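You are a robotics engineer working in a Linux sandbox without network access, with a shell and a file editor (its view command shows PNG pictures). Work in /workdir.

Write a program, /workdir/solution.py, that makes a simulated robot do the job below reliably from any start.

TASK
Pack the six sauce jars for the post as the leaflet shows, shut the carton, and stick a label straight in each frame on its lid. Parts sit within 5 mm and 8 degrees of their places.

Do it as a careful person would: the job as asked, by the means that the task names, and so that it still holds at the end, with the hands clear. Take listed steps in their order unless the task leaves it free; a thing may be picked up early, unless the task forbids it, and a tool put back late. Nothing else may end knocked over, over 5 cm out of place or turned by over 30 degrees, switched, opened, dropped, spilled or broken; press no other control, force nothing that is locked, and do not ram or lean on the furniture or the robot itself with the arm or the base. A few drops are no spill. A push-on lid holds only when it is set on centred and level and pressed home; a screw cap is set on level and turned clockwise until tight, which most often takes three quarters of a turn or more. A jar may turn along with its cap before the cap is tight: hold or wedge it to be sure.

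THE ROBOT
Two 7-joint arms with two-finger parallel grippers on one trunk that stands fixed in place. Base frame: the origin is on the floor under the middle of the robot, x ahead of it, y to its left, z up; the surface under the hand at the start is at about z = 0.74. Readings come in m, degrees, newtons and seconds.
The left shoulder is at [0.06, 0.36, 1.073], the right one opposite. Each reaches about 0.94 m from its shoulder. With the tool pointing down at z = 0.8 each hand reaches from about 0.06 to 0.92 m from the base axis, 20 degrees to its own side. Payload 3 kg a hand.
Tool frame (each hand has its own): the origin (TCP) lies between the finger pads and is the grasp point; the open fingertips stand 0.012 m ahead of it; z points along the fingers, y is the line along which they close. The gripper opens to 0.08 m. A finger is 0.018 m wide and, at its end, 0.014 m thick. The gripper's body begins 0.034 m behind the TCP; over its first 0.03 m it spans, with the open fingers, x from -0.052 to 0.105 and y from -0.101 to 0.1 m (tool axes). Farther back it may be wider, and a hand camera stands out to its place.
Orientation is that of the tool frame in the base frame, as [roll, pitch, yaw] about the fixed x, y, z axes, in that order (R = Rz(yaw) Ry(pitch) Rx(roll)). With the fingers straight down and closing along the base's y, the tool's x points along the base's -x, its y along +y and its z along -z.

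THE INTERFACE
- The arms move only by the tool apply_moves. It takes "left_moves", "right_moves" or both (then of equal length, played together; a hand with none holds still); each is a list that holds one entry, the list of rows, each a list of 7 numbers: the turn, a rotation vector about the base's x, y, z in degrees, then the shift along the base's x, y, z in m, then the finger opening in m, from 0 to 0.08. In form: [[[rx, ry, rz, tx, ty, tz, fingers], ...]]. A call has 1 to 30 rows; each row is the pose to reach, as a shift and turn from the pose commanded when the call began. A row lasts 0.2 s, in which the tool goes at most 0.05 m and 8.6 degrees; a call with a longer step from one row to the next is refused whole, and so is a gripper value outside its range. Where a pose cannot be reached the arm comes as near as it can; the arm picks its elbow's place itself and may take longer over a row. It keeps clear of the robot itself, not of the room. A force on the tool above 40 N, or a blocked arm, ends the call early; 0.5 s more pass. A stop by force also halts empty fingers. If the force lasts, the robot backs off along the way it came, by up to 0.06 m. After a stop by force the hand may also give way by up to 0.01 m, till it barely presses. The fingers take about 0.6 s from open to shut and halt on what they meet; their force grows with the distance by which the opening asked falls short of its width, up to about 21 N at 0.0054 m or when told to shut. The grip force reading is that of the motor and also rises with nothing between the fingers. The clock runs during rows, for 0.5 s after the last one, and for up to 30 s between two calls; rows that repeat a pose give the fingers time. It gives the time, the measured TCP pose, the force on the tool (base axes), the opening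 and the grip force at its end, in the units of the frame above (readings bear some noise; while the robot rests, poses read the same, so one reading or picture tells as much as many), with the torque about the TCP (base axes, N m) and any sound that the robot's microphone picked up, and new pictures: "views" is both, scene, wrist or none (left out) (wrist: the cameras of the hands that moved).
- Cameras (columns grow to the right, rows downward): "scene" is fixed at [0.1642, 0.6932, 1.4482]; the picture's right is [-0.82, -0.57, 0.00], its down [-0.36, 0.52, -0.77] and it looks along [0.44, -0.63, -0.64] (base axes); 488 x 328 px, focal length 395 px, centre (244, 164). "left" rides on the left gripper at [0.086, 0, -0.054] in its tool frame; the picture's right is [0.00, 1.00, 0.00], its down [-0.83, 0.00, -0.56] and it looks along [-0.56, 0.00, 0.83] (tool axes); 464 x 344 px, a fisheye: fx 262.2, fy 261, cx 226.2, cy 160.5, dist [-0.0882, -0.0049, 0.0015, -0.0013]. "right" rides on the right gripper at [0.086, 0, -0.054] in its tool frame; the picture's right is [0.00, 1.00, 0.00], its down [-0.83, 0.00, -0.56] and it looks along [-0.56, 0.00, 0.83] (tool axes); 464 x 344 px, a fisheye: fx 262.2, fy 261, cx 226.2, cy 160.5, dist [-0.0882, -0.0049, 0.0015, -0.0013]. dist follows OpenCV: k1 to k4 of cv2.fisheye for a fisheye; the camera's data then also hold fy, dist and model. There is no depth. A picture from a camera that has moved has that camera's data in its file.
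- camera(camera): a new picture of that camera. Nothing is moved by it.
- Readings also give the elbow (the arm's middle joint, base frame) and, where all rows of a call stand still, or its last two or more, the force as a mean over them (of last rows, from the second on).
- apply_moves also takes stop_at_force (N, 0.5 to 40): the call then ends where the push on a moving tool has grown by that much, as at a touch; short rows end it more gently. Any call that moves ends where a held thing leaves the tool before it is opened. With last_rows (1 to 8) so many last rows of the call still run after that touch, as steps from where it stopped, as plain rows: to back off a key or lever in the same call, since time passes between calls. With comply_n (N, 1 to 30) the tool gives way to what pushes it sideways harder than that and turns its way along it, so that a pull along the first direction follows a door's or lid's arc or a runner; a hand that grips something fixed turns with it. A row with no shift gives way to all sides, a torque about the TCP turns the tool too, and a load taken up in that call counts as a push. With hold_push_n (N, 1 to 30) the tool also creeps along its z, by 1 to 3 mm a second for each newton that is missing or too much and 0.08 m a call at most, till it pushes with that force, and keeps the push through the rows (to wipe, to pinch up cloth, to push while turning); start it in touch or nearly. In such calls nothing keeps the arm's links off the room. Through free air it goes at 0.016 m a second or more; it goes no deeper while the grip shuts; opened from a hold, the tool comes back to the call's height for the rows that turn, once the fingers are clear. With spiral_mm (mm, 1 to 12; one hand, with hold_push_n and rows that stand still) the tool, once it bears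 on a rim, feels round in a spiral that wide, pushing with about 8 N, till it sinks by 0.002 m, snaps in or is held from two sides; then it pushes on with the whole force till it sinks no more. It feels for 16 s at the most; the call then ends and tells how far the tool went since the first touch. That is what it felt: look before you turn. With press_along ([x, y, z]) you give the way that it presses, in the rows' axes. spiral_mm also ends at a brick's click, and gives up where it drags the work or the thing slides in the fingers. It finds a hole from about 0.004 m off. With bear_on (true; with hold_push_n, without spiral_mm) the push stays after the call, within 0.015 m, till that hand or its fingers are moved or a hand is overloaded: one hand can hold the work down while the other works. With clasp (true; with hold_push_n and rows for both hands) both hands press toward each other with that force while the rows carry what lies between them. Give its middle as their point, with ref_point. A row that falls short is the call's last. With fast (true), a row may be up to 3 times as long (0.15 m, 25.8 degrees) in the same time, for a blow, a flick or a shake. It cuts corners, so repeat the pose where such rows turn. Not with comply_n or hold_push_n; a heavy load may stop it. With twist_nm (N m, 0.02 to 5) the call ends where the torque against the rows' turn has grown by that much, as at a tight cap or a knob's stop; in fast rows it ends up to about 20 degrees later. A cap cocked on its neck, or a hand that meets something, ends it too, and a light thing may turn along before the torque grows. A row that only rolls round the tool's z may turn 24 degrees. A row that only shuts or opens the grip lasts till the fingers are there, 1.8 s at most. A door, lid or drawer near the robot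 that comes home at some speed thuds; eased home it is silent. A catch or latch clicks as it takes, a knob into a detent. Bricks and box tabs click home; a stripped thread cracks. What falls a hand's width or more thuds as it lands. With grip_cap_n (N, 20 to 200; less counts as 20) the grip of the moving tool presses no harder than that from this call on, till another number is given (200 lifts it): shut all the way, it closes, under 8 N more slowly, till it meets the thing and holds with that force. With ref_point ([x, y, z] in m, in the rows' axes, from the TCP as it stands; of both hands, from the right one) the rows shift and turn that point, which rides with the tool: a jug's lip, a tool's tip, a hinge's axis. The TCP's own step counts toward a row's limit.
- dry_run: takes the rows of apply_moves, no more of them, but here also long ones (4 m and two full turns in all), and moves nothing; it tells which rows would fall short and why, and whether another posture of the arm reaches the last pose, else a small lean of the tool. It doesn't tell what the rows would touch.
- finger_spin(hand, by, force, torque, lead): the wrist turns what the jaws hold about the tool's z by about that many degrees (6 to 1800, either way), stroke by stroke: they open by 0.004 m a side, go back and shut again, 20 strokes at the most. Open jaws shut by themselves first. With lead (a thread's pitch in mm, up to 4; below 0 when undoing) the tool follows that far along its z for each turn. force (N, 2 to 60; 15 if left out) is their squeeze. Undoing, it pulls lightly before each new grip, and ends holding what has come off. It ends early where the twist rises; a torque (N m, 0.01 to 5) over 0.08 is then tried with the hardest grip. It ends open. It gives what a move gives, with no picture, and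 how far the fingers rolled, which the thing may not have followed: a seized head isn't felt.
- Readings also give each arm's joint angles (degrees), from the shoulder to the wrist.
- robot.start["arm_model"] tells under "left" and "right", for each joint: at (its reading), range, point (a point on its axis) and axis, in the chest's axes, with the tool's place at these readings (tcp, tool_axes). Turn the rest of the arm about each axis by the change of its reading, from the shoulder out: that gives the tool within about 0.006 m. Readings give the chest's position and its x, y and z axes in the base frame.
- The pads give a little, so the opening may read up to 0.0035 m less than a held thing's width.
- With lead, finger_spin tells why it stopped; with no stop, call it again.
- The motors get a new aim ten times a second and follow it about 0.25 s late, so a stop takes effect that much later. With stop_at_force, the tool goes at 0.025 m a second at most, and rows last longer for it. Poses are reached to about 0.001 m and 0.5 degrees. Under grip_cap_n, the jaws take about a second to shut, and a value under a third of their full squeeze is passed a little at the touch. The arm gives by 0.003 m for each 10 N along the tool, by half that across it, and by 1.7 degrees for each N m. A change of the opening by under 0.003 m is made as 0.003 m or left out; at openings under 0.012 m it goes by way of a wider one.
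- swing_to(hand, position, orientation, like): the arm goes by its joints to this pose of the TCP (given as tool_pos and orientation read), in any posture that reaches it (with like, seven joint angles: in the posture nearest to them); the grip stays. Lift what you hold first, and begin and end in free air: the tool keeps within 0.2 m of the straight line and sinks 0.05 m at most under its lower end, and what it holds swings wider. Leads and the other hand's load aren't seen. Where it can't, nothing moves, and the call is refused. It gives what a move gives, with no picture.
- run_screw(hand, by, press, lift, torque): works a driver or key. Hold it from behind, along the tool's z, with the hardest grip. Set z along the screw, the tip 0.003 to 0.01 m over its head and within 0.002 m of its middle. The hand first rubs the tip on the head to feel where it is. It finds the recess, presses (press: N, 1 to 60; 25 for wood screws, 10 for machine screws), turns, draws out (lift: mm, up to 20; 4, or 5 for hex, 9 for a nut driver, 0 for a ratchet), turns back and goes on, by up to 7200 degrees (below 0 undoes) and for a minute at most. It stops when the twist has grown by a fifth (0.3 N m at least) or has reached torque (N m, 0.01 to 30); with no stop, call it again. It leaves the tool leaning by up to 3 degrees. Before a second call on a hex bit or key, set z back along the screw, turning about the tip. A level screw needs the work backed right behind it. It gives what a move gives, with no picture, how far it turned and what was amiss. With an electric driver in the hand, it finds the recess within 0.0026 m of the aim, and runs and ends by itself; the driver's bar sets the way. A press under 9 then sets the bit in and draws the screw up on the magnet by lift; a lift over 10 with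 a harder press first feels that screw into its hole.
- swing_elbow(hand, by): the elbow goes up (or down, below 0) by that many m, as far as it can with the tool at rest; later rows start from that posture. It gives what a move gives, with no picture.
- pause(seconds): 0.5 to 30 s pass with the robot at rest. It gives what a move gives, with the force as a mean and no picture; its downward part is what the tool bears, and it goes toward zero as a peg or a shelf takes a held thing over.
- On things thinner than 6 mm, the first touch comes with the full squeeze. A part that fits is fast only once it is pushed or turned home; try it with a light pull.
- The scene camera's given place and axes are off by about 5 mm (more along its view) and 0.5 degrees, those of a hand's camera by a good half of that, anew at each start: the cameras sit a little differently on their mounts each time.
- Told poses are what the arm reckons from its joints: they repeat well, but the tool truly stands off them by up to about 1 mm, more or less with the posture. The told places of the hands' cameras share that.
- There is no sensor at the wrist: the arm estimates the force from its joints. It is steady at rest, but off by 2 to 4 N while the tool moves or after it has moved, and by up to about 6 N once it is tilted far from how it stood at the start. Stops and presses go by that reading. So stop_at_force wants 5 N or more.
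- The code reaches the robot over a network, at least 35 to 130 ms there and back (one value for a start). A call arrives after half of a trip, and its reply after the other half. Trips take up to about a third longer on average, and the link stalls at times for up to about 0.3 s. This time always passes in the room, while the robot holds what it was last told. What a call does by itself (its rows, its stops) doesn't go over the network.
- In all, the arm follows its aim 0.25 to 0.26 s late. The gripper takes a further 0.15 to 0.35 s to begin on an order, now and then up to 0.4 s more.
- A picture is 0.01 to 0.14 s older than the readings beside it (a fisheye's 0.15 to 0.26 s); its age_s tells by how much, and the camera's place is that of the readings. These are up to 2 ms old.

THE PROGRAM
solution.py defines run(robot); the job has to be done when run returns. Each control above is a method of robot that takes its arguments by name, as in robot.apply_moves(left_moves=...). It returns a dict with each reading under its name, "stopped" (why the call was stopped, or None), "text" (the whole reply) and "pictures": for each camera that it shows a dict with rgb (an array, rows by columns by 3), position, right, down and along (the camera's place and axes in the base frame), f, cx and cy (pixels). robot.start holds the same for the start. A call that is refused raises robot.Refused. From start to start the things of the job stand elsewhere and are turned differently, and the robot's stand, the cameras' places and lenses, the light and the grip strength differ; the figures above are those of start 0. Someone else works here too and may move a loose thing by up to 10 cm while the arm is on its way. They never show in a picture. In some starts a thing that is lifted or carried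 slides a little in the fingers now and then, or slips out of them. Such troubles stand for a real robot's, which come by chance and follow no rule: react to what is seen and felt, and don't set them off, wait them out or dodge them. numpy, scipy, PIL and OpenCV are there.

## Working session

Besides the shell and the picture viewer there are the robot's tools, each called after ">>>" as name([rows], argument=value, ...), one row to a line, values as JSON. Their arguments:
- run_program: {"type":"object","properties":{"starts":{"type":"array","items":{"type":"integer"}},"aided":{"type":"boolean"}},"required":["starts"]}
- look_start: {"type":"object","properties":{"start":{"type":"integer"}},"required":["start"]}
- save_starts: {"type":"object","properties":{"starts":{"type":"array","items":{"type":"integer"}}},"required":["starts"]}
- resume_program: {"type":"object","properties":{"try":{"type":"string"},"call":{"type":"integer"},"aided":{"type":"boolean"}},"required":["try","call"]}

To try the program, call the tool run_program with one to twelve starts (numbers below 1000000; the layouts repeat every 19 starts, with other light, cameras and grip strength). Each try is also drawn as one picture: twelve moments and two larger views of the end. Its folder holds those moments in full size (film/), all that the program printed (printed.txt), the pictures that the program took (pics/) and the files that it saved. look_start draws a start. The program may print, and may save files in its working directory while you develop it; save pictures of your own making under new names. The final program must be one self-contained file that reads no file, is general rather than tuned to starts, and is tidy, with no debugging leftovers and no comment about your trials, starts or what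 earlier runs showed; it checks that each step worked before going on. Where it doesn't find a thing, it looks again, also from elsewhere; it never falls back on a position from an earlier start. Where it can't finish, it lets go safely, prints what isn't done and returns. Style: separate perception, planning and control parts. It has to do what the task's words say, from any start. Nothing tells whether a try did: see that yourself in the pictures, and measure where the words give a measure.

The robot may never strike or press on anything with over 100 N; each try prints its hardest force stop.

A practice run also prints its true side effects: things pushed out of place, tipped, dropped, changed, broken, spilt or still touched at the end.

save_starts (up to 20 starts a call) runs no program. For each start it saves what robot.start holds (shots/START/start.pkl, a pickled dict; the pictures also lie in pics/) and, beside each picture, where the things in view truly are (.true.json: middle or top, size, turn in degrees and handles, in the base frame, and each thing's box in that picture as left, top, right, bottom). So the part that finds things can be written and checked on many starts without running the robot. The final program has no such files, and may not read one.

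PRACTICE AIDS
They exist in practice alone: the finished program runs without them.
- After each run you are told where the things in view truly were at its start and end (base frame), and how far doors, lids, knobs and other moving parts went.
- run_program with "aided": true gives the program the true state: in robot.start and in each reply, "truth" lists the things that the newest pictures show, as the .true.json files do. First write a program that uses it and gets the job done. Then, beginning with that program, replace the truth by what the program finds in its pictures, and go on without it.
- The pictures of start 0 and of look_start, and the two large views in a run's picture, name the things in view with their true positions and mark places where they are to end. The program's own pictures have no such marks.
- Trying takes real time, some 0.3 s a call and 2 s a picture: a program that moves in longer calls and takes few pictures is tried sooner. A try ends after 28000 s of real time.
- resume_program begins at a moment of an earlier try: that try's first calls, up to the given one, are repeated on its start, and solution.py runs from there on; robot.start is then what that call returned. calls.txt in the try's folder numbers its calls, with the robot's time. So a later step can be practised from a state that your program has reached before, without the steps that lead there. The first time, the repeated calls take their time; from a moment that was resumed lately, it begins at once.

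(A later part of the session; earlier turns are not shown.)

```bash
cd /workdir && cat dev/p1_view.py
```

```text
# ---------------------------------------------------------------------------
# Perception 1: pictures, and fitting models of known things to their edges
# ---------------------------------------------------------------------------

def hand_blocks(opening, margin=0.0):
    """The gripper as boxes (middle, half size) in the tool frame."""
    blocks = [((0, 0, -70 * MM), (31 * MM, 104 * MM, 36 * MM))]
    for side in (-1, 1):
        y = opening / 2
        blocks.append(((0, side * (y + 7 * MM), 1 * MM), (9 * MM, 7.5 * MM, 11 * MM)))
        blocks.append(((0, side * (y + 12 * MM), -15 * MM), (10.5 * MM, 10 * MM, 7 * MM)))
        blocks.append(((0, side * (y + 16 * MM), -28 * MM), (10.5 * MM, 11 * MM, 7 * MM)))
    return [(np.array(middle), np.array(half) + margin) for middle, half in blocks]


def crosses_box(eye, points, middle, half):
    """Which of the sight lines from the eye to the points pass through a box."""
    way = points - eye
    way = np.where(np.abs(way) < 1e-9, 1e-9, way)
    low, high = (middle - half - eye) / way, (middle + half - eye) / way
    enter, leave = np.minimum(low, high).max(axis=-1), np.maximum(low, high).min(axis=-1)
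    return (enter < leave) & (enter < 1) & (leave > 0)


def crosses_drum(eye, points, radius, bottom, top):
    """Which of the sight lines pass through a cylinder round the z axis."""
    way = points - eye
    a = np.maximum((way[..., :2] ** 2).sum(axis=-1), 1e-12)
    b = way[..., :2] @ eye[:2]
    root = np.sqrt(np.maximum(b * b - a * (eye[:2] @ eye[:2] - radius ** 2), 0))
    rise = np.where(np.abs(way[..., 2]) < 1e-9, 1e-9, way[..., 2])
    low, high = (bottom - eye[2]) / rise, (top - eye[2]) / rise
    enter = np.maximum((-b - root) / a, np.minimum(low, high))
    leave = np.minimum((-b + root) / a, np.maximum(low, high))
    return (enter < leave) & (enter < 1) & (leave > 0)


class Correction:
    """How far a hand camera truly sits from its told place, and how far it may."""

    def __init__(self, freedom):
        self.pose, self.freedom = np.eye(4), freedom


class View:
    """One picture of a hand camera, balanced so that the bench is grey."""

    LENS_RADIUS = 252
    TINTS = {"light": (0.30, 0.45, 0.25), "brown": (1, 0, -1), "gold": (0.3, 0.9, -1.2),
             "red": (1, -1, 0), "pink": (1.3, -1.4, 0.1), "mauve": (0.9, -1.95, 1.05),
             "yellow": (0.3, 1.0, -0.6), "dark": (-0.30, -0.45, -0.25)}
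    HUES = {"brown": ((0.30, -0.35), (0.10, 0.14)), "gold": ((0.21, -0.85), (0.14, 0.35)),
            "red": ((1.10, -0.15), (0.60, 0.30)), "pink": ((0.27, 0.05), (0.14, 0.09)),
            "white": ((0.02, -0.02), (0.15, 0.15))}     # middle and width of log(r/g), log(b/g)

    def __init__(self, picture, tool, opening, mount):
        axes = np.column_stack([picture["right"], picture["down"], picture["along"]])
        self.told = shift(*picture["position"])
        self.told[:3, :3] = Rotation.from_matrix(axes).as_matrix()
        self.tool, self.opening = tool, opening
        self.mount, self.stance = mount, Correction(ARM_SPREAD)     # for all its pictures, and for this one
        self.in_the_way = []                                        # the other hand, if it is in the picture
        self.focal = np.array([picture["f"], picture.get("fy", picture["f"])])
        self.centre = np.array([picture["cx"], picture["cy"]]) - 0.5
        self.bend = np.r_[1.0, picture.get("dist", np.zeros(4))]
        raw = picture["rgb"].astype(np.float32)
        self.size = raw.shape[1::-1]
        self.grid = np.stack(np.meshgrid(*map(np.arange, self.size)), axis=-1).astype(float)
        self.open = self._open_pixels()
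        self.rgb = raw / self._bench_colour(raw)
        self.layers = {}

    @property
    def pose(self):
        return self.told @ self.mount.pose @ self.stance.pose

    @property
    def eye(self):
        return self.pose[:3, 3]

    def _open_pixels(self):
        """Pixels inside the lens circle that do not show the hand itself."""
        coarse = self.grid[::2, ::2]
        to_tool = inverse(self.tool)
        eye, far = apply(to_tool, self.eye), apply(to_tool, self.eye + self.rays(coarse))
        free = np.linalg.norm(coarse - self.centre, axis=-1) < self.LENS_RADIUS
        for middle, half in hand_blocks(self.opening, 2.5 * MM):
            free &= ~crosses_box(eye, far, middle, half)
        free[[0, -1], :] = free[:, [0, -1]] = False
        return cv2.resize(free.astype(np.uint8), self.size, interpolation=cv2.INTER_NEAREST) > 0

    def _bench_colour(self, raw):
        """The bench is the bluest of the large, fairly bright areas."""
        pixels = cv2.blur(raw, (5, 5))[self.open][::7] + 1
        pixels = pixels[pixels.sum(axis=1) > 0.7 * np.median(pixels.sum(axis=1))]
        warmth = pixels[:, 0] / pixels[:, 2]
        low, high = np.percentile(warmth, [4, 22])
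        return np.median(pixels[(warmth >= low) & (warmth <= high)], axis=0).astype(np.float32)

    def layer(self, tint):
        if tint not in self.layers:
            self.layers[tint] = self.rgb @ np.float32(self.TINTS[tint])
        return self.layers[tint]

    def likeness(self, hue):
        """How well each pixel matches a hue (0 to 1); white also has to be lighter than the bench."""
        if ("hue", hue) not in self.layers:
            logs = np.log(cv2.GaussianBlur(self.rgb, (0, 0), 0.8) + 0.03)
            middle, width = np.float32(self.HUES[hue])
            match = 1 / (1 + (((logs[..., ::2] - logs[..., 1:2] - middle) / width) ** 2).sum(axis=-1) ** 2)
            if hue == "white":
                match = np.clip(logs[..., 1] / 0.5, -0.5, match)
            self.layers["hue", hue] = match
        return self.layers["hue", hue]

    def project(self, points):
        local = apply(inverse(self.pose), points)
        across = np.maximum(np.hypot(local[..., 0], local[..., 1]), 1e-9)
        angle = np.minimum(np.arctan2(across, local[..., 2]), 1.5)
        radius = angle * np.polyval(self.bend[::-1], angle ** 2)
        return self.centre + self.focal * local[..., :2] * (radius / across)[..., None]

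    def rays(self, pixels):
        flat = (np.asarray(pixels, float) - self.centre) / self.focal
        radius = np.maximum(np.linalg.norm(flat, axis=-1), 1e-9)
        angles = np.linspace(0, 1.5, 300)
        angle = np.interp(radius, angles * np.polyval(self.bend[::-1], angles ** 2), angles)
        local = np.concatenate([flat * (np.sin(angle) / radius)[..., None], np.cos(angle)[..., None]], axis=-1)
        return local @ self.pose[:3, :3].T

    def onto_level(self, pixels, z):
        rays = self.rays(pixels)
        return self.eye + rays * ((z - self.eye[2]) / np.minimum(rays[..., 2:], -1e-3))

    def shows(self, pixels):
        column = np.clip(np.rint(pixels[..., 0]).astype(int), 0, self.size[0] - 1)
        row = np.clip(np.rint(pixels[..., 1]).astype(int), 0, self.size[1] - 1)
        return self.open[row, column]

    @staticmethod
    def sample(layer, pixels):
        return ndimage.map_coordinates(layer, [pixels[..., 1], pixels[..., 0]], order=1, mode="nearest")


def span(low, high, step):
    return np.linspace(low, high, 1 + int(np.ceil(abs(high - low) / step)))


def round_about(radius, count=24):
    angles = np.linspace(0, 2 * np.pi, count, endpoint=False)
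    return radius * np.column_stack([np.cos(angles), np.sin(angles)])


def area(x_range, y_range, step=6.0):
    return np.array(list(itertools.product(span(*x_range, step), span(*y_range, step))))


def border(half_x, half_y, step=6.0):
    points = area((-half_x, half_x), (-half_y, half_y), step)
    return points[(np.abs(points) > np.array([half_x, half_y]) - 0.01).any(axis=1)]


class Shape:
    """A model of a thing; its methods take mm, with the origin under the thing's middle.

    Marks lie along its edges. Each has a place, the edge's direction, a direction towards
    the side on which its tint is stronger, and the radius of the rod whose outline it is.
    Patches say where a hue is expected (or not, with a weight below zero).
    Boxes and drums block the sight; the points on their tops keep the hands away.
    """

    def __init__(self, name, period, soft_width=None, held_tint=None):
        self.name, self.period = name, period       # it looks the same when turned by period
        self.soft_width = soft_width                # its free width between the fingers, if it gives
        self.held_tint = held_tint                  # if its edges look different in the hand's shadow
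        self.guesses = [np.eye(4)]                  # poses that a match of its patches may stand for
        self.fallen = None                          # a shape with the patches of its look when it lies on its side
        self.points, self.tangents, self.inward, self.tops = np.zeros((4, 0, 3))
        self.radii, self.tints = np.zeros(0), np.zeros(0, dtype="U12")
        self.boxes, self.drums, self.patches = [], [], []

    def marks(self, points, tangents, inward, tint, rod=0.0):
        count = len(points)
        self.points = np.vstack([self.points, points * MM])
        self.tangents = np.vstack([self.tangents, np.broadcast_to(tangents, (count, 3))])
        self.inward = np.vstack([self.inward, np.broadcast_to(inward, (count, 3))])
        self.radii = np.r_[self.radii, np.full(count, rod * MM)]
        self.tints = np.r_[self.tints, [tint] * count]

    def line(self, start, end, inward, tint, count, rod=0.0):
        start, end = np.array(start, float), np.array(end, float)
        shares = (np.arange(count)[:, None] + 1.0) / (count + 1)
        self.marks(start + shares * (end - start), unit(end - start), inward, tint, rod)

    def rectangle(self, half_x, half_y, z, tint, counts, sense=1, x=0.0, y=0.0):
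        for side in (-1, 1):
            self.line((x - half_x, y + side * half_y, z), (x + half_x, y + side * half_y, z),
                      -sense * side * Y, tint, counts[0])
            self.line((x + side * half_x, y - half_y, z), (x + side * half_x, y + half_y, z),
                      -sense * side * X, tint, counts[1])

    def circle(self, radius, z, tint, count, sense=1, y=0.0, rod=0.0, inward=None):
        outward = np.column_stack([round_about(1.0, count), np.zeros(count)])
        self.marks(outward * radius + (0, y, z), np.cross(Z, outward),
                   -sense * outward if inward is None else inward, tint, rod)

    def include(self, other, offset):
        """Take over the marks of another shape."""
        for index in range(len(other.points)):
            self.marks(other.points[[index]] / MM + offset, other.tangents[index], other.inward[index],
                       other.tints[index], other.radii[index] / MM)

    def patch(self, hue, weight, z, *points):
        self.patches.append((hue, weight, z * MM, np.vstack(points) * MM))

    def top(self, points, z):
        self.tops = np.vstack([self.tops, np.column_stack([points, np.broadcast_to(z, len(points))]) * MM])

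    def box(self, x_range, y_range, z_range):
        low, high = np.array([x_range, y_range, z_range], float).T * MM
        self.boxes.append(((low + high) / 2, np.abs(high - low) / 2))
        self.top(area(x_range, y_range), z_range[1])

    def drum(self, radius, bottom, top):
        self.drums.append((radius * MM, bottom * MM, top * MM))

    def squeezed(self, opening):
        """Its look in a grip along y."""
        factor = min(opening / (self.soft_width * MM), 1.0) if self.soft_width else 1.0
        look, scale = copy.copy(self), np.array([1, factor, 1])
        look.points, look.tangents = self.points * scale, unit(self.tangents * scale)
        look.boxes = [(middle * scale, half * scale) for middle, half in self.boxes]
        look.drums = [(radius * factor, bottom, top) for radius, bottom, top in self.drums]
        look.tints = np.full(len(self.tints), self.held_tint) if self.held_tint else self.tints
        return look

    def blocks(self, eye, points, margin):
        hidden = np.zeros(points.shape[:-1], bool)
        for middle, half in self.boxes:
            hidden |= crosses_box(eye, points, middle, np.maximum(half + margin, 1e-5))
        for radius, bottom, top in self.drums:
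            hidden |= crosses_drum(eye, points, radius + margin, bottom - margin, top + margin)
        return hidden


class Thing:
    """A shape at a pose, with how well the pictures bore that pose out (0 to 1)."""

    def __init__(self, shape, pose):
        self.shape, self.look, self.pose = shape, shape, pose
        self.support, self.marks_seen = 0.0, 0
        self.level = pose[2, 3]     # the height at which it was first found

    @property
    def place(self):
        return self.pose[:3, 3]

    @property
    def held(self):
        return self.look is not self.shape

    def hides(self, eye, points, margin):
        to_local = inverse(self.pose)
        return self.look.blocks(apply(to_local, eye), apply(to_local, points), margin)

    def outline(self, view, others=()):
        """The marks in sight: their places, pixels, picture normals and tints."""
        shape, axes = self.look, self.pose[:3, :3]
        points, tangents = apply(self.pose, shape.points), shape.tangents @ axes.T
        sight = unit(points - view.eye)
        across = np.cross(tangents, points - view.eye)
        miss = np.maximum(np.linalg.norm(across, axis=1), 1e-9)         # by which each edge passes the eye
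        broad = (miss > 0.3 * np.linalg.norm(points - view.eye, axis=1)) & (miss > 1.2 * np.abs(shape.radii))
        across = unit(across)
        facing = (across * (shape.inward @ axes.T)).sum(axis=1)
        across *= np.where(shape.radii != 0, np.sign(shape.radii), np.sign(facing))[:, None]
        points = points - across * (miss * np.tan(np.arcsin(np.minimum(np.abs(shape.radii) / miss, 0.9))))[:, None]
        pixels = view.project(points)
        along = unit(view.project(points + tangents * MM) - pixels)
        normals = np.column_stack([-along[:, 1], along[:, 0]])
        normals *= np.sign(((view.project(points + across * MM) - pixels) * normals).sum(axis=1))[:, None]
        seen = broad & view.shows(pixels) & ((np.abs(facing) > 0.1) | (shape.radii != 0))
        seen &= ~self.hides(view.eye, points, -0.3 * MM)
        beside = points - 0.4 * MM * across       # these tints do not show against the thing's own faces
        seen &= ~np.isin(shape.tints, ("brown", "gold")) | ~self.hides(view.eye, 2 * beside - view.eye, 0)
        for other in {*others, *view.in_the_way}:
            if other is not self and np.linalg.norm(other.place - self.place) < 0.3:
                seen &= ~other.hides(view.eye, points - 2 * MM * sight, 1.0 * MM)
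        return points[seen], pixels[seen], normals[seen], shape.tints[seen]


def edge_profiles(view, pixels, normals, tints, reach):
    """How strongly each mark's edge shows at offsets along its normal."""
    offsets = np.arange(-reach - 1.0, reach + 1.01, 0.5)
    along = np.column_stack([normals[:, 1], -normals[:, 0]])
    spots = (pixels[:, None, None] + offsets[:, None, None] * normals[:, None, None]
             + np.array([-1.0, 0.0, 1.0])[:, None] * along[:, None, None])
    light = view.sample(view.layer("light"), spots).mean(axis=2)
    strength = np.zeros((len(pixels), len(offsets) - 2))
    for tint in np.unique(tints):
        rows = tints == tint
        for name in tint.split("|"):
            if name == "line":
                profile = light[rows]
                padded = np.pad(profile, ((0, 0), (3, 3)), mode="edge")
                value = (np.minimum(padded[:, :-6], padded[:, 6:]) - profile)[:, 1:-1] * 2
            else:
                profile = view.sample(view.layer(name), spots[rows]).mean(axis=2)
                value = profile[:, 2:] - profile[:, :-2]
            strength[rows] = np.maximum(strength[rows], value)
    return offsets[1:-1], strength / (light.mean(axis=1, keepdims=True) + 0.3)


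def find_edges(view, pixels, normals, tints, reach):
    """For each mark: the offset in pixels to its edge, and a weight from 0 to 1."""
    offsets, strength = edge_profiles(view, pixels, normals, tints, reach)
    left, middle, right = strength[:, :-2], strength[:, 1:-1], strength[:, 2:]
    peaks = np.where((middle >= left) & (middle > right), middle, 0)
    best = np.argmax(np.sqrt(peaks) * np.exp(-0.5 * (offsets[1:-1] / reach) ** 2), axis=1)
    rows = np.arange(len(pixels))
    a, b, c = left[rows, best], middle[rows, best], right[rows, best]
    offset = offsets[1:-1][best] + 0.5 * np.clip((c - a) / np.maximum(2 * (2 * b - a - c), 1e-6), -0.5, 0.5)
    return offset, np.clip((peaks[rows, best] - 0.015) / 0.045, 0, 1)


def edge_equations(thing, view, others, reach):
    """Offsets of the edges, weights, and their rates with the thing's and the camera's twist."""
    points, pixels, normals, tints = thing.outline(view, others)
    if len(points) == 0:
        return np.zeros(0), np.zeros(0), np.zeros((0, 6)), np.zeros((0, 6))
    offset, weight = find_edges(view, pixels, normals, tints, reach)
    rate = np.column_stack([((view.project(points + axis * 1e-4) - pixels) * normals).sum(axis=1) / 1e-4
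                            for axis in (X, Y, Z)])

    def by_twist(pose):
        return np.hstack([rate @ pose[:3, :3], np.cross(points - pose[:3, 3], rate) @ pose[:3, :3]])

    return offset, weight, by_twist(thing.pose), -by_twist(view.pose)


def spread(x, y, z, roll, pitch, yaw):
    """How far a pose may stray, in mm and degrees about its own axes."""
    return np.maximum(np.r_[np.array([x, y, z]) * MM, np.radians([roll, pitch, yaw])], 1e-6)


def in_own_axes(freedom, pose):
    """A spread in the axes of a thing at a pose, from that in the axes round it."""
    return (freedom.reshape(2, 3) @ np.abs(pose[:3, :3])).ravel()


ON_BENCH = spread(30, 30, 0, 0, 0, 20)
MOUNT_SPREAD = spread(3, 3, 3, 0.3, 0.3, 0.3)
ARM_SPREAD = spread(0.3, 0.3, 0.3, 0.04, 0.04, 0.04)
OTHER_ARM_SPREAD = spread(1.5, 1.5, 1.5, 0.2, 0.2, 0.2)
EDGE_NOISE = 1.0        # pixels; generous, since neighbouring marks err alike


def fit(things, views, freedom=ON_BENCH, others=(), reaches=(6, 4, 3, 2, 1.5, 1.5), mounts=()):
    """Move the things (and the given camera mounts) until their edges match the pictures."""
    corrections = [*mounts, *(view.stance for view in views)]
    bodies = [*things, *corrections]
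    homes = [thing.pose for thing in things] + [np.eye(4)] * len(corrections)
    spreads = np.array(np.broadcast_to(freedom, (len(things), 6)))
    spreads[[thing.shape.period == 0 for thing in things], 5] = 1e-6
    spreads = np.concatenate([spreads.ravel(), *(correction.freedom for correction in corrections)])
    for reach in reaches:
        strayed = np.concatenate([twist_of(inverse(home) @ body.pose) for home, body in zip(homes, bodies)])
        matrix, pull = np.diag(spreads ** -2.0), -strayed / spreads ** 2
        agreed, seen = np.zeros((2, len(things)))
        for view, (index, thing) in itertools.product(views, enumerate(things)):
            offset, weight, by_thing, by_camera = edge_equations(thing, view, [*things, *others], reach)
            agreed[index] += ((weight > 0.2) & (np.abs(offset) < 1.0)).sum()
            seen[index] += len(offset)
            rows = np.zeros((len(offset), len(bodies), 6))
            rows[:, index] = by_thing
            rows[:, [body in (view.mount, view.stance) for body in bodies]] = by_camera[:, None]
            rows = rows.reshape(len(offset), len(spreads))
            weight = weight / (1 + (offset / (0.45 * reach)) ** 2) / EDGE_NOISE ** 2
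            matrix += rows.T @ (rows * weight[:, None])
            pull += rows.T @ (offset * weight)
        for body, step in zip(bodies, np.linalg.solve(matrix, pull).reshape(-1, 6)):
            body.pose = nudged(body.pose, step)
    for thing, good, count in zip(things, agreed, seen):
        thing.support, thing.marks_seen = good / max(count, 1), int(count)


def evidence(thing, pose, views):
    """How many of a thing's marks would lie near edges if it had this pose."""
    trial, total = copy.copy(thing), 0.0
    trial.pose = pose
    for view in views:
        _, pixels, normals, tints = trial.outline(view)
        if len(pixels):
            offset, weight = find_edges(view, pixels, normals, tints, 4)
            total += (weight * np.exp(-(offset / 3) ** 2)).sum()
    return total


def fit_from(guesses, things, views, freedom, others):
    """Fit things, the first one from the best of several guesses at its pose. The first guess is favoured."""
    thing, homes = things[0], [body.pose for body in things[1:]]

    def attempt(guess, bonus=0):
        for body, pose in zip(things, [guess, *homes]):
            body.pose = pose
        fit(things, views, freedom, others)
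        return (thing.marks_seen * (thing.support - 0.3) + bonus,
                [(body.pose, body.support, body.marks_seen) for body in things])

    results = [attempt(guesses[0], 5)]
    if thing.support < 0.88 and thing.marks_seen:
        least = 0.7 * evidence(thing, thing.pose, views)
        ranked = sorted(((evidence(thing, guess, views), guess) for guess in guesses[1:]), key=lambda pair: -pair[0])
        results += [attempt(guess) for score, guess in ranked[:3] if score > least]
    for body, outcome in zip(things, max(results, key=lambda result: result[0])[1]):
        body.pose, body.support, body.marks_seen = outcome


class Survey:
    """Searches a part of the bench for things, by where their hues lie in all the given views."""

    CELL = 3 * MM
    UNSEEN = 0.2        # likeness given to cells that no view shows

    def __init__(self, views, low, high):
        self.views, self.low, self.maps = views, np.array(low, float), {}
        self.grid = np.stack(np.meshgrid(*(np.arange(a, b, self.CELL) for a, b in zip(low, high)),
                                         indexing="ij"), axis=-1)

    def level(self, hue, z):
        """The mean likeness to a hue at a height; near views count most."""
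        if (hue, round(z, 4)) not in self.maps:
            points = np.dstack([self.grid, np.full(self.grid.shape[:2], z)])
            weights = np.full(self.grid.shape[:2], 0.1)
            total = weights * self.UNSEEN
            for view in self.views:
                pixels = view.project(points).astype(np.float32)
                weight = view.shows(pixels) / ((points - view.eye) ** 2).sum(axis=-1)
                total += weight * cv2.remap(view.likeness(hue), pixels, None, cv2.INTER_LINEAR)
                weights += weight
            self.maps[hue, round(z, 4)] = np.float32(total / weights)
        return self.maps[hue, round(z, 4)]

    def scores(self, shape, z, yaw):
        total = 0.0
        for hue, weight, height, points in shape.patches:
            cells = np.rint(points @ turn(Z, yaw)[:2, :2].T / self.CELL).astype(int)
            half = np.abs(cells).max()
            kernel = np.zeros((2 * half + 1, 2 * half + 1), np.float32)
            np.add.at(kernel, tuple((cells + half).T), weight / len(cells))
            total = total + cv2.filter2D(self.level(hue, z + height), -1, kernel, borderType=cv2.BORDER_REPLICATE)
        return total

    def candidates(self, shape, z, count, yaws=None):
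        """The likeliest poses, best first, each with its score."""
        yaws = np.arange(0.0, max(shape.period, 1.0), 5.0) if yaws is None else yaws
        stack = np.array([self.scores(shape, z, yaw) for yaw in yaws])
        best = stack.max(axis=0)
        peaks = np.argwhere(best == ndimage.maximum_filter(best, size=13))
        peaks = sorted(map(tuple, peaks), key=lambda cell: -best[cell])[:count]
        return [(best[cell], upright(*self.grid[cell], z, yaws[np.argmax(stack[(slice(None), *cell)])]))
                for cell in peaks]
```

```bash
cd /workdir && cat dev/tail.py dev/xl.py dev/xl2.py dev/xlabel.py; head -c 600 dev/xstate.py; echo; cat dev/tr.sh dev/lb.sh dev/crop.py dev/ed.py; ls runs | tail -30; grep -n "open_one_finger" -A12 runs/022_start13/solution.py | head -90
```

```text
# ---- development logging ----
import pickle, time, sys
import builtins
_TR=open('trace.txt','w')
def print(*a,**k):
    builtins.print(*a,file=_TR,flush=True)
    if not str(a[0]).startswith(('  ','Step')): builtins.print(*a)
_LOG=[]; _T={'t':0.0,'truth':{}}
def _desc(T):
    e=Rotation.from_matrix(T[:3,:3]).as_euler('xyz',degrees=True)
    return '[%.1f %.1f %.1f | %.1f %.1f %.1f]'%(*(T[:3,3]*1000),*e)
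def _caller(n=2):
    f=sys._getframe(n); out=[]
    while f and len(out)<3:
        if not f.f_code.co_name.startswith(('_','<')): out.append(f.f_code.co_name)
        f=f.f_back
    return '<'.join(out)
_play0=Arm._play
def _play(self,poses,openings,**kw):
    rb=self.robot; box={}
    class R:
        Refused=rb.Refused
        def apply_moves(s,**k):
            box['r']=rb.apply_moves(**k); _T['n']=_T.get('n',0)+1; return box['r']
    self.robot=R()
    try: _play0(self,poses,openings,**kw)
    finally:
        self.robot=rb
        if 'r' in box:
            r=box['r']; s=self.side; _T['t']=r['t']
            extra=[l[:170] for l in r['text'].split('\n') if l and not l.startswith(('left_','right_','t:','chest','stops so far','truth','left joints allow','right joints allow'))]
            print(f"  #{_T['n']} t{r['t']} {s[0]} {_caller()} n{len(poses)} {_desc(self.pose)} e{np.round((self.pose[:3,3]-poses[-1][:3,3])*1000,1).tolist()} F{r[s+'_wrist_force']} op{self.opening} gf{self.squeeze} el{np.round(r[s+'_elbow'],2).tolist()} {extra or ''}")
Arm._play=_play
_look0=Arm.look
def _look(self):
    r=self.robot.camera(camera=self.side); _T['n']=_T.get('n',0)+1
    v=View(r['pictures'][self.side],self.pose,self.opening,self.mount); v.index=len(_LOG)
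    P=_T.get('packer')
    _LOG.append((_caller(),self.side,r['pictures'][self.side],self.pose,self.opening,self.mount.pose.copy(),[(t.shape.name,t.pose.copy(),None if t.look is t.shape else np.abs(t.look.points[:,1]).max()/np.abs(t.shape.points[:,1]).max()) for t in P.bench.things],r.get('truth')))
    if r.get('truth'): _T['truth']=r['truth']
    print(f"  #{_T['n']} PIC {v.index} {self.side[0]} {_caller()}")
    return v
Arm.look=_look
def _true(thing):
    name={'carton':'jar carton','lid':'carton lid'}.get(thing.shape.name,thing.shape.name)
    c=[t for t in _T['truth'] or [] if t['name']==name and 'centre' in t and len(thing.shape.tops)]
    if not c: return ''
    mid=apply(thing.pose,[0,0,{'lid':0.051}.get(thing.shape.name,thing.shape.tops[:,2].max()/2)])
    t=min(c,key=lambda t:np.linalg.norm(np.array(t['centre'])-mid))
    return ' TRUE-est %s yaw %.1f'%(np.round((np.array(t['centre'])-mid)*1000,1).tolist(),wrap(t.get('yaw',0)-yaw_of(thing.pose),180) if thing.shape.period else 0)
def _wrap(name):
    f=getattr(Bench,name)
    def g(self,thing,*a,**k):
        before=thing.pose.copy(); r=f(self,thing,*a,**k)
        if _caller().startswith('review') and r and flat_distance(before,thing.pose)<0.005: return r
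        for t in [thing]+([a[0]] if name=='fit_pair' else []):
            print(f"    {name} {t.shape.name} -> {r} sup {t.support:.2f}/{t.marks_seen} {_desc(t.pose)}"+(f" moved {_desc(inverse(before)@t.pose)}" if t is thing else '')+_true(t))
        return r
    setattr(Bench,name,g)
for _n in ('confirm','search','fit_pair'): _wrap(_n)
_misfit0=misfit
def misfit(shape,pose,wanted):
    r=_misfit0(shape,pose,wanted); print(f"    misfit {shape.name} {_caller()} aside {r[0]*1000:.1f} high {r[1]*1000:.1f} lean {r[2]:.1f} {_desc(inverse(wanted)@pose)}"); return r
_init0=Hands.__init__
def _init(self,*a): _init0(self,*a); _T['packer']=self
Hands.__init__=_init
_cal0=Hands.calibrate
def _cal(self,side):
    if side=='right':
        for t in self.bench.things: print('    stock',t.shape.name,f'{t.support:.2f}',_desc(t.pose))
    _cal0(self,side); print('    mount',side,_desc(self.arms[side].mount.pose),self.bench.one(PAD).support)
Hands.calibrate=_cal
def _state(P):
    th=P.bench.things
    return dict(things=[(t.shape.name,t.pose,t.level) for t in th],packed={th.index(t):o for t,o in P.bench.packed.items()},spots=P.bench.spots,
                arms={s:(a.mount.pose,a.aim,a.asked) for s,a in P.arms.items()},busy=P.busy.side)
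_STATES={}
def _mark(cls,name):
    f=getattr(cls,name)
    def g(self,*a,**k):
        _STATES[_T.get('n',0)]=(name,a[0].name,_state(self.hands)); print(f"  STATE after call {_T.get('n',0)}: {name} {a[0].name}")
        return f(self,*a,**k)
    setattr(cls,name,g)
_mark(Packer,'pack_one'); _mark(Labeller,'stick')
_held0=Bench.fit_held
def _held(self,thing,base,views,tool,pinch,*a):
    r=_held0(self,thing,base,views,tool,pinch,*a); print(f"    slide {thing.shape.name} {_desc(inverse(tool)@thing.pose@inverse(pinch))}"); return r
Bench.fit_held=_held
_run0=run
def run(robot):
    np.set_printoptions(legacy='1.25',suppress=True)
    try: _run0(robot)
    except Exception:
        import traceback; print(traceback.format_exc()[-900:])
    finally: pickle.dump(_LOG,open('log.pkl','wb')); pickle.dump(_STATES,open('states.pkl','wb')); print('cpu',time.process_time())


def leaflet_steps(hands, flaws):
    bench, packer, labeller = hands.bench, Packer(hands), Labeller(hands)
    yield "finding the things"
    hands.take_stock()
    for side in reversed(SIDES):
        hands.calibrate(side)
    yield "the lid"
    packer.pack(LID, [Seat(bench.parcel, LID_SEAT)])
    for shape, offset in LABEL_FRAMES:
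        yield f"the {shape.name}"
        if not labeller.stick(shape, Seat(bench.parcel, offset)):
            flaws.append(f"the {shape.name} is not seen straight in its frame")


_play1=Arm._play
def _play2(self,poses,openings,**kw):
    c=_caller()
    _play1(self,poses,openings,**kw)
    if 'let_go' in c: self.look()
Arm._play=_play2
def leaflet_steps(hands, flaws):
    bench, labeller = hands.bench, Labeller(hands)
    yield "restore"
    restore(hands)
    for a in hands.arms.values(): a.aim=a.pose
    arm=hands.busy; label=bench.one(FRAGILE); moves=LabelMoves('left',70,0); arm.asked=0.0
    assert arm.take(label,moves.grip,PINCHED_LABEL)
    frame=Seat(bench.parcel,LABEL_FRAMES[1][1])
    labeller.lay(frame,moves); labeller.let_go(frame,moves); print('straight',labeller.press_on(label,frame,moves))


_play1=Arm._play
def _play2(self,poses,openings,**kw):
    c=_caller()
    _play1(self,poses,openings,**kw)
    if 'let_go' in c: self.look()
Arm._play=_play2
def leaflet_steps(hands, flaws):
    bench, labeller = hands.bench, Labeller(hands)
    yield "restore"
    restore(hands); arm=hands.busy; label=bench.one(ADDRESS); moves=LabelMoves('left',70,0); arm.asked=0.0
    assert arm.take(label,moves.grip,PINCHED_LABEL)
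    frame=Seat(bench.parcel,LABEL_FRAMES[0][1])
    labeller.lay(frame,moves); labeller.let_go(frame,moves); print('straight',labeller.press_on(label,frame,moves)); bench.mark_packed(label)
    for shape, offset in LABEL_FRAMES[1:]:
        yield f"the {shape.name}"
        if not labeller.stick(shape, Seat(bench.parcel, offset)):
            flaws.append(f"the {shape.name} is not seen straight in its frame")

_ST={'things': [['lid', [[-0.10482629250135655, 0.9944905471649388, 1.6805264707068616e-10, 0.6782485063132839], [-0.9944905471649387, -0.10482629250135657, 1.0555880401648027e-09, -0.03287696069048212], [1.0673886635817191e-09, -5.647338827859385e-11, 0.9999999999999992, 0.7640000010190434], [0.0, 0.0, 0.0, 1.0]], 0.74], ['foam pad', [[-0.04784435161874217, -0.9988548032713177, -2.082014929779881e-10, 0.4966388499312044], [0.9988548032713178, -0.047844351618742155, 1.817610946853743e-10, -0.05961154473313946], [-1.915142079119251e-10, -1.9926681958458824e-10, 0.9999999999999993, 0.7399999965
#!/bin/bash
# tr.sh RUN FROM TO : trace lines from call FROM to call TO, shortened
awk -v a=$2 -v b=$3 '{ if (match($0,/^  #[0-9]+/)) n=substr($0,4,RLENGTH-3)+0; if (n>=a && n<=b) print }' /workdir/runs/$1/trace.txt | sed -E 's/ el\[[^]]*\]//; s/, /,/g; s/^ +//; s/<pack(<steps)?//; s/move<//; s/move_fingers<//; s/-0\.0([] ,])/0\1/g; s/([[ ,])0\.0([] ,])/\10\2/g; s/-?1(79\.[7-9]|80\.0) /180 /; s/ -> None//; s/foam pad/pad/; s/ divider//; s/net sleeve/sleeve/; s/sauce jar/jar/' | grep -v "^#[0-9]* PIC.* watch" | cut -c1-${4:-190}
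#!/bin/bash
# lb.sh RUN... : label results in brief
for r in "$@"; do echo "== $r"; /workdir/dev/tr.sh $r 0 9999 400 | grep -E "fit_pair (add|frag)|slide (add|frag)|confirm label|confirm (add|frag).*831\.|Setback|Not done|(lay|let_go)<.*stopped|miss<|confirm lid.*moved" | awk '/confirm lid/{match($0,/moved \[[^]]*\]/); m=substr($0,RSTART+7,RLENGTH-8); split(m,a," "); if (a[1]^2+a[2]^2>1) print "   lid moved",m; next} {print}' | sed -E 's/ e\[.*F/ F/; s/\["stopped.*/STOP/; s/ -> True//; /PIC/d; s/(confirm [^[]*)\[[^]]*\]/\1/; s/(fit_pair [^[]*)\[[^]]*\] moved \[[^]]*\]/\1/' | cut -c1-130; done
# crop.py RUN x0 y0 x1 y1 scale idx...
import sys,pickle,glob,cv2,numpy as np
run=sys.argv[1]; x0,y0,x1,y1=map(int,sys.argv[2:6]); sc=float(sys.argv[6])
L=pickle.load(open(glob.glob(f'/workdir/runs/{run}/log.pkl')[0],'rb')); ims=[]
for a in sys.argv[7:]:
    e=L[int(a)]; im=e[2]['rgb'][y0:y1,x0:x1,::-1].astype(np.float32)/255
    im=(np.clip(im*1.25,0,1)**0.75*255).astype(np.uint8); im=cv2.resize(im,None,fx=sc,fy=sc,interpolation=cv2.INTER_CUBIC)
    cv2.putText(im,f'{a} {e[0][:14]} {e[4]*1000:.1f}',(3,14),0,0.45,(0,255,255),1); ims.append(im)
n=max(1,1900//ims[0].shape[1])
while len(ims)%n and len(ims)>n: ims.append(np.zeros_like(ims[0]))
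cv2.imwrite('/workdir/tmp/a.png',np.vstack([np.hstack(ims[i:i+n]) for i in range(0,len(ims),n)]))
def sub(f,a,b,n=1):
    s=open(f).read(); assert s.count(a)>=1,(f,a)
    if n==1: assert s.count(a)==1,(f,a,s.count(a))
    open(f,'w').write(s.replace(a,b))
G='dev/p0_geom.py'; V='dev/p1_view.py'; T='dev/p2_things.py'; B='dev/p2b_bench.py'; P='dev/p3_plan.py'; C='dev/p4_control.py'; J='dev/p5_job.py'

def between(f,a,b,new):
    s=open(f).read(); assert s.count(a)==1,(f,a,s.count(a)); i=s.index(a); j=s.index(b,i) if b else len(s); open(f,'w').write(s[:i]+new+s[j:])
017_start1
018_start13
018_start16
018_start2
018_start8
019_start1
019_start13
019_start2
019_start8
020_start13
021_start22
021_start23
021_start25
021_start35
022_start13
023_start13
024_start13
024_start2
024_start23
024_start8
025_start13
026_start13
027_start2
027_start23
027_start28
027_start29
027_start30
027_start8
028_start30
029_start30
1376:    def open_one_finger(self, opening, side):
1377-        """Open with the finger on one side (of the tool's y) alone; in small steps, as the fingers lag behind the arm."""
1378-        start, first = self.aim, self.asked
1379-        for gap in span(first, opening, FINGER_STEP)[1:]:
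1380-            self.set_fingers(gap, start @ shift(y=side * (gap - first) / 2))
1381-
1382-    def take(self, thing, grip, width):
1383-        """Note what the shut fingers should now hold; returns whether they do."""
1384-        self.width = width
1385-        if self.holds():
1386-            self.load, self.grip, self.pinch = thing, grip, grip
1387-            self.source, self.taken_at = thing.pose, self.aim
1388-        return self.load is not None
--
1819:        arm.open_one_finger(gap, moves.upper)
1820-        arm.move(frame.pose @ over, pace=CREEP)
1821-        arm.move(frame.pose @ down, pace=CREEP, guard=7)
1822:        arm.open_one_finger(0.05, -moves.upper)
1823-        arm.move(raised(arm.aim, 0.09), pace=RISE)
1824-        arm.set_fingers(0.0)
1825-        if arm.take(label, arm.pinch, PINCHED_LABEL):
1826-            raise Setback(f"the {label.shape.name} stuck to the fingers")
1827-
1828-    def press_on(self, label, frame, moves):
1829-        """Press each third of a laid label down with the fingertips; returns whether it is then seen in its frame."""
1830-        arm = self.hands.busy
1831-        for third in (1, 0, -1):
1832-            arm.move(frame.pose @ moves.dab(third, 25), frame.pose @ moves.dab(third, 6), pace=CARRY, opening=0.0)
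1833-            arm.move(frame.pose @ moves.dab(third, -6), pace=CREEP, guard=10)
1834-            arm.move(frame.pose @ moves.dab(third, 25), pace=SLOW)
```

View /workdir/tmp/a.png

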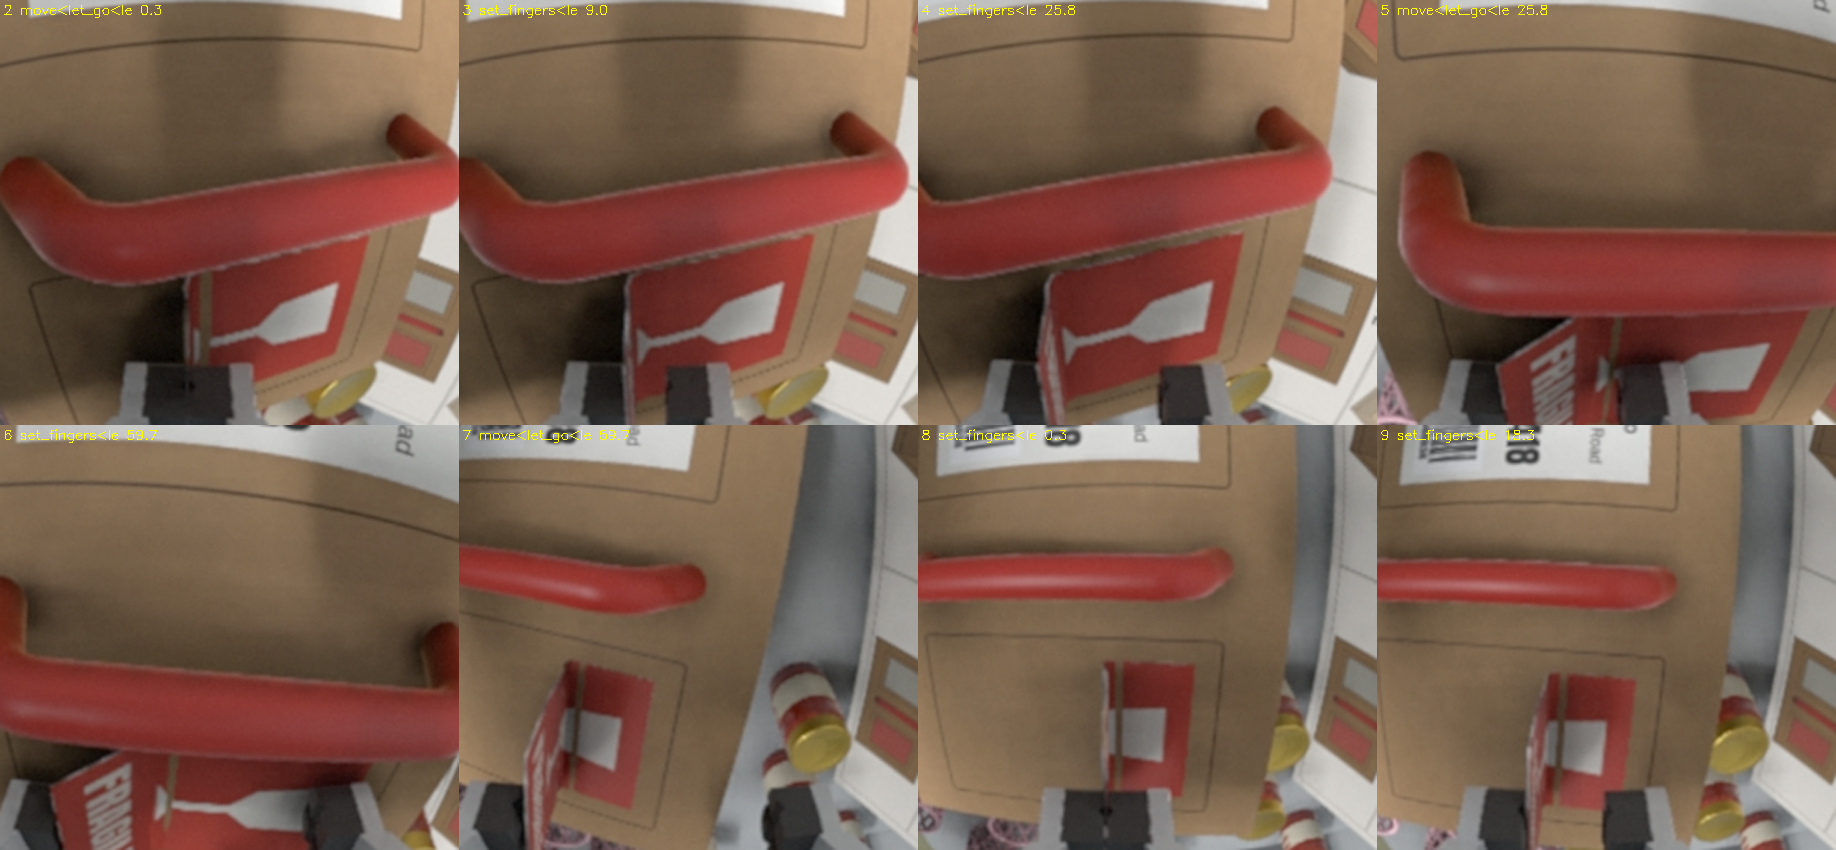

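```bash
cd /workdir && sed -n 1800,1827p runs/022_start13/solution.py; grep -n "def letting_go" -A16 runs/022_start13/solution.py; grep -n "FINGER_STEP" runs/022_start13/solution.py | head -2; dev/tr.sh 029_start30 0 40 230 | head -60
```

```text
        if flat_distance(before, frame.pose) > 15 * MM:
            raise Setback("the parcel has been moved")
        self.bench.fit_held(label, frame.base, views, arm.pose, arm.pinch)
        arm.grip = inverse(arm.pose) @ label.pose
        return arm.pinch @ inverse(arm.grip)

    def lay(self, frame, moves):
        """Set the label's far end down and roll the rest onto the lid, up to the tab."""
        slide, arm = self.aim(frame, moves), self.hands.busy
        arm.move(frame.pose @ moves.peeled(moves.slope, 16) @ slide, pace=CARRY)
        arm.move(*(frame.pose @ moves.peeled(angle) @ slide for angle in (moves.slope, 55, 45, 35, 25, 15, 8)), pace=PEEL)
        arm.move(frame.pose @ moves.laid(moves.overlap(arm.grip)) @ slide, pace=CREEP, guard=7)

    def let_go(self, frame, moves):
        """The tab sticks to the lower finger: the upper one holds the label down while that one pulls free."""
        arm = self.hands.busy
        label, overlap = arm.load, moves.overlap(arm.grip)
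        (over, gap), (down, _) = (moves.holding_down(overlap, height) for height in (3, -4))
        arm.unload()
        arm.open_one_finger(gap, moves.upper)
        arm.move(frame.pose @ over, pace=CREEP)
        arm.move(frame.pose @ down, pace=CREEP, guard=7)
        arm.open_one_finger(0.05, -moves.upper)
        arm.move(raised(arm.aim, 0.09), pace=RISE)
        arm.set_fingers(0.0)
        if arm.take(label, arm.pinch, PINCHED_LABEL):
            raise Setback(f"the {label.shape.name} stuck to the fingers")

1304:FINGER_STEP = 0.0065
1379:        for gap in span(first, opening, FINGER_STEP)[1:]:
Step: restore.
#1 t222.0 l travel<aim n5 [672.5 -87.2 922.8 | 180 0.1 83.9] e[0,0.4,-0.4] F[0.7,1.5,-0.8] op0.0003 gf39.2 
#2 t225.7 r travel<post_watcher n15 [476.5 -226.5 981.5 | -179.6 36.7 -140.0] e[-0.8,-0.2,-0.3] F[-0.7,-0.5,-1.2] op0.0801 gf0.0 
#3 PIC 0 l views<locate_parcel<aim
confirm lid -> True sup 0.76/258 [679.1 -32.6 764.0 | 0 0 -96.3] moved [-0.4 0.8 0 | 0 0 -0.2]
fit_pair fragile label -> True sup 0.94/54 [672.4 -87.4 886.7 | -90.1 -0.6 -96.0] moved [0.2 -1.4 0 | 0 -0.1 -0.5]
fit_pair lid -> True sup 0.76/258 [679.1 -32.6 764.0 | 0 0 -96.3]
slide fragile label [0.1 0 -1.4 | 0 -0.5 -0.1]
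#5 t228.0 l lay<leaflet_steps n6 [686.3 -89.8 919.3 | 159.9 -0.7 83.7] e[-0.7,-0.8,0.5] F[0.9,-0.1,-1.5] op0.0003 gf39.1 
#6 t234.0 l lay<leaflet_steps n27 [653.8 -85.6 862.7 | 160.0 -0.6 83.7] e[0,-0.3,0.5] F[1.7,0.3,0] op0.0003 gf39.3 
#7 t237.7 l lay<leaflet_steps n16 [652.7 -86.0 852.6 | 159.6 -0.6 84.0] e[0.4,-0.9,3.5] F[0.9,0.4,0.3] op0.0003 gf39.1 ["stopped in row 16 (left hand): the force on the tool changed by as much as was asked; the commanded pose now 
#8 t238.5 l let_go<leaflet_steps n1 [652.8 -86.0 852.6 | 159.6 -0.6 84.1] e[0.1,0,0.0] F[0.8,0.5,0.4] op0.0003 gf39.2 
#9 PIC 2 l let_go<leaflet_steps
#10 t240.2 l set_fingers<let_go<leaflet_steps n3 [656.7 -86.1 854.5 | 159.6 -0.6 84.1] e[0.3,0.3,0] F[1.8,-0.1,-0.5] op0.009 gf0.1 
#11 PIC 3 l set_fingers<let_go<leaflet_steps
#12 t241.8 l set_fingers<let_go<leaflet_steps n3 [665.3 -86.7 858.0 | 159.6 -0.6 84.1] e[0.5,0.6,0.5] F[-0.2,-1.5,-0.7] op0.0258 gf0.0 
#13 PIC 4 l set_fingers<let_go<leaflet_steps
#14 t247.1 l let_go<leaflet_steps n23 [651.4 -85.7 845.2 | 180 0.2 83.8] e[-0.2,0,0.2] F[2.8,0.2,-0.2] op0.0258 gf1.0 
#15 PIC 5 l let_go<leaflet_steps
#16 t248.6 l set_fingers<let_go<leaflet_steps n2 [651.5 -85.7 845.2 | 180 0.2 83.8] e[0,0,0.1] F[3.0,0.6,-0.3] op0.0597 gf0.1 
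#17 PIC 6 l set_fingers<let_go<leaflet_steps
#18 t252.1 l let_go<leaflet_steps n14 [651.4 -85.6 934.7 | 180 0.2 83.8] e[-0.1,0.1,-0.4] F[1.4,1.3,-2.6] op0.0597 gf0.3 
#19 PIC 7 l let_go<leaflet_steps
#20 t254.1 l set_fingers<let_go<leaflet_steps n2 [651.4 -85.6 935.2 | 180 0.2 83.8] e[-0.1,0.1,0.2] F[0,2.0,-1.2] op0.0003 gf39.3 
#21 PIC 8 l set_fingers<let_go<leaflet_steps
#22 t257.8 r travel<use n15 [419.9 -460.1 1039.8 | 180 0 -179.8] e[-0.1,-0.1,-0.2] F[0.1,0.8,-0.8] op0.0801 gf0.0 
#23 t259.4 l travel<set_down n5 [650.8 -86.1 985.1 | 180 0.2 83.8] e[-0.7,-0.4,0.1] F[1.4,1.1,-0.5] op0.0003 gf38.5 
#24 t262.8 l set_down<put_back n14 [651.8 -85.6 933.7 | 180 0.2 83.8] e[0.3,0.1,-0.3] F[1.7,-0.6,-0.7] op0.0003 gf38.3 
#25 t264.1 l set_fingers<let_go<set_down n2 [651.7 -85.6 933.6 | 180 0.2 83.8] e[0.1,0,-0.3] F[1.8,-0.5,-0.8] op0.0183 gf0.1 
#26 PIC 9 l set_fingers<let_go<set_down
#27 t267.1 l set_down<put_back n11 [651.7 -85.9 1004.1 | 180 0.2 83.8] e[0.1,-0.3,0.3] F[2.0,0,-1.5] op0.0183 gf0.0 
#28 t271.7 l travel<use n20 [419.6 499.7 1040.3 | 180 -0.1 -180.0] e[-0.4,-0.3,0.3] F[-0.2,1.0,-1.6] op0.0801 gf0.0 
Not done: restore and what follows,as the fragile label stuck to the fingers.
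cpu 1.491207609
```

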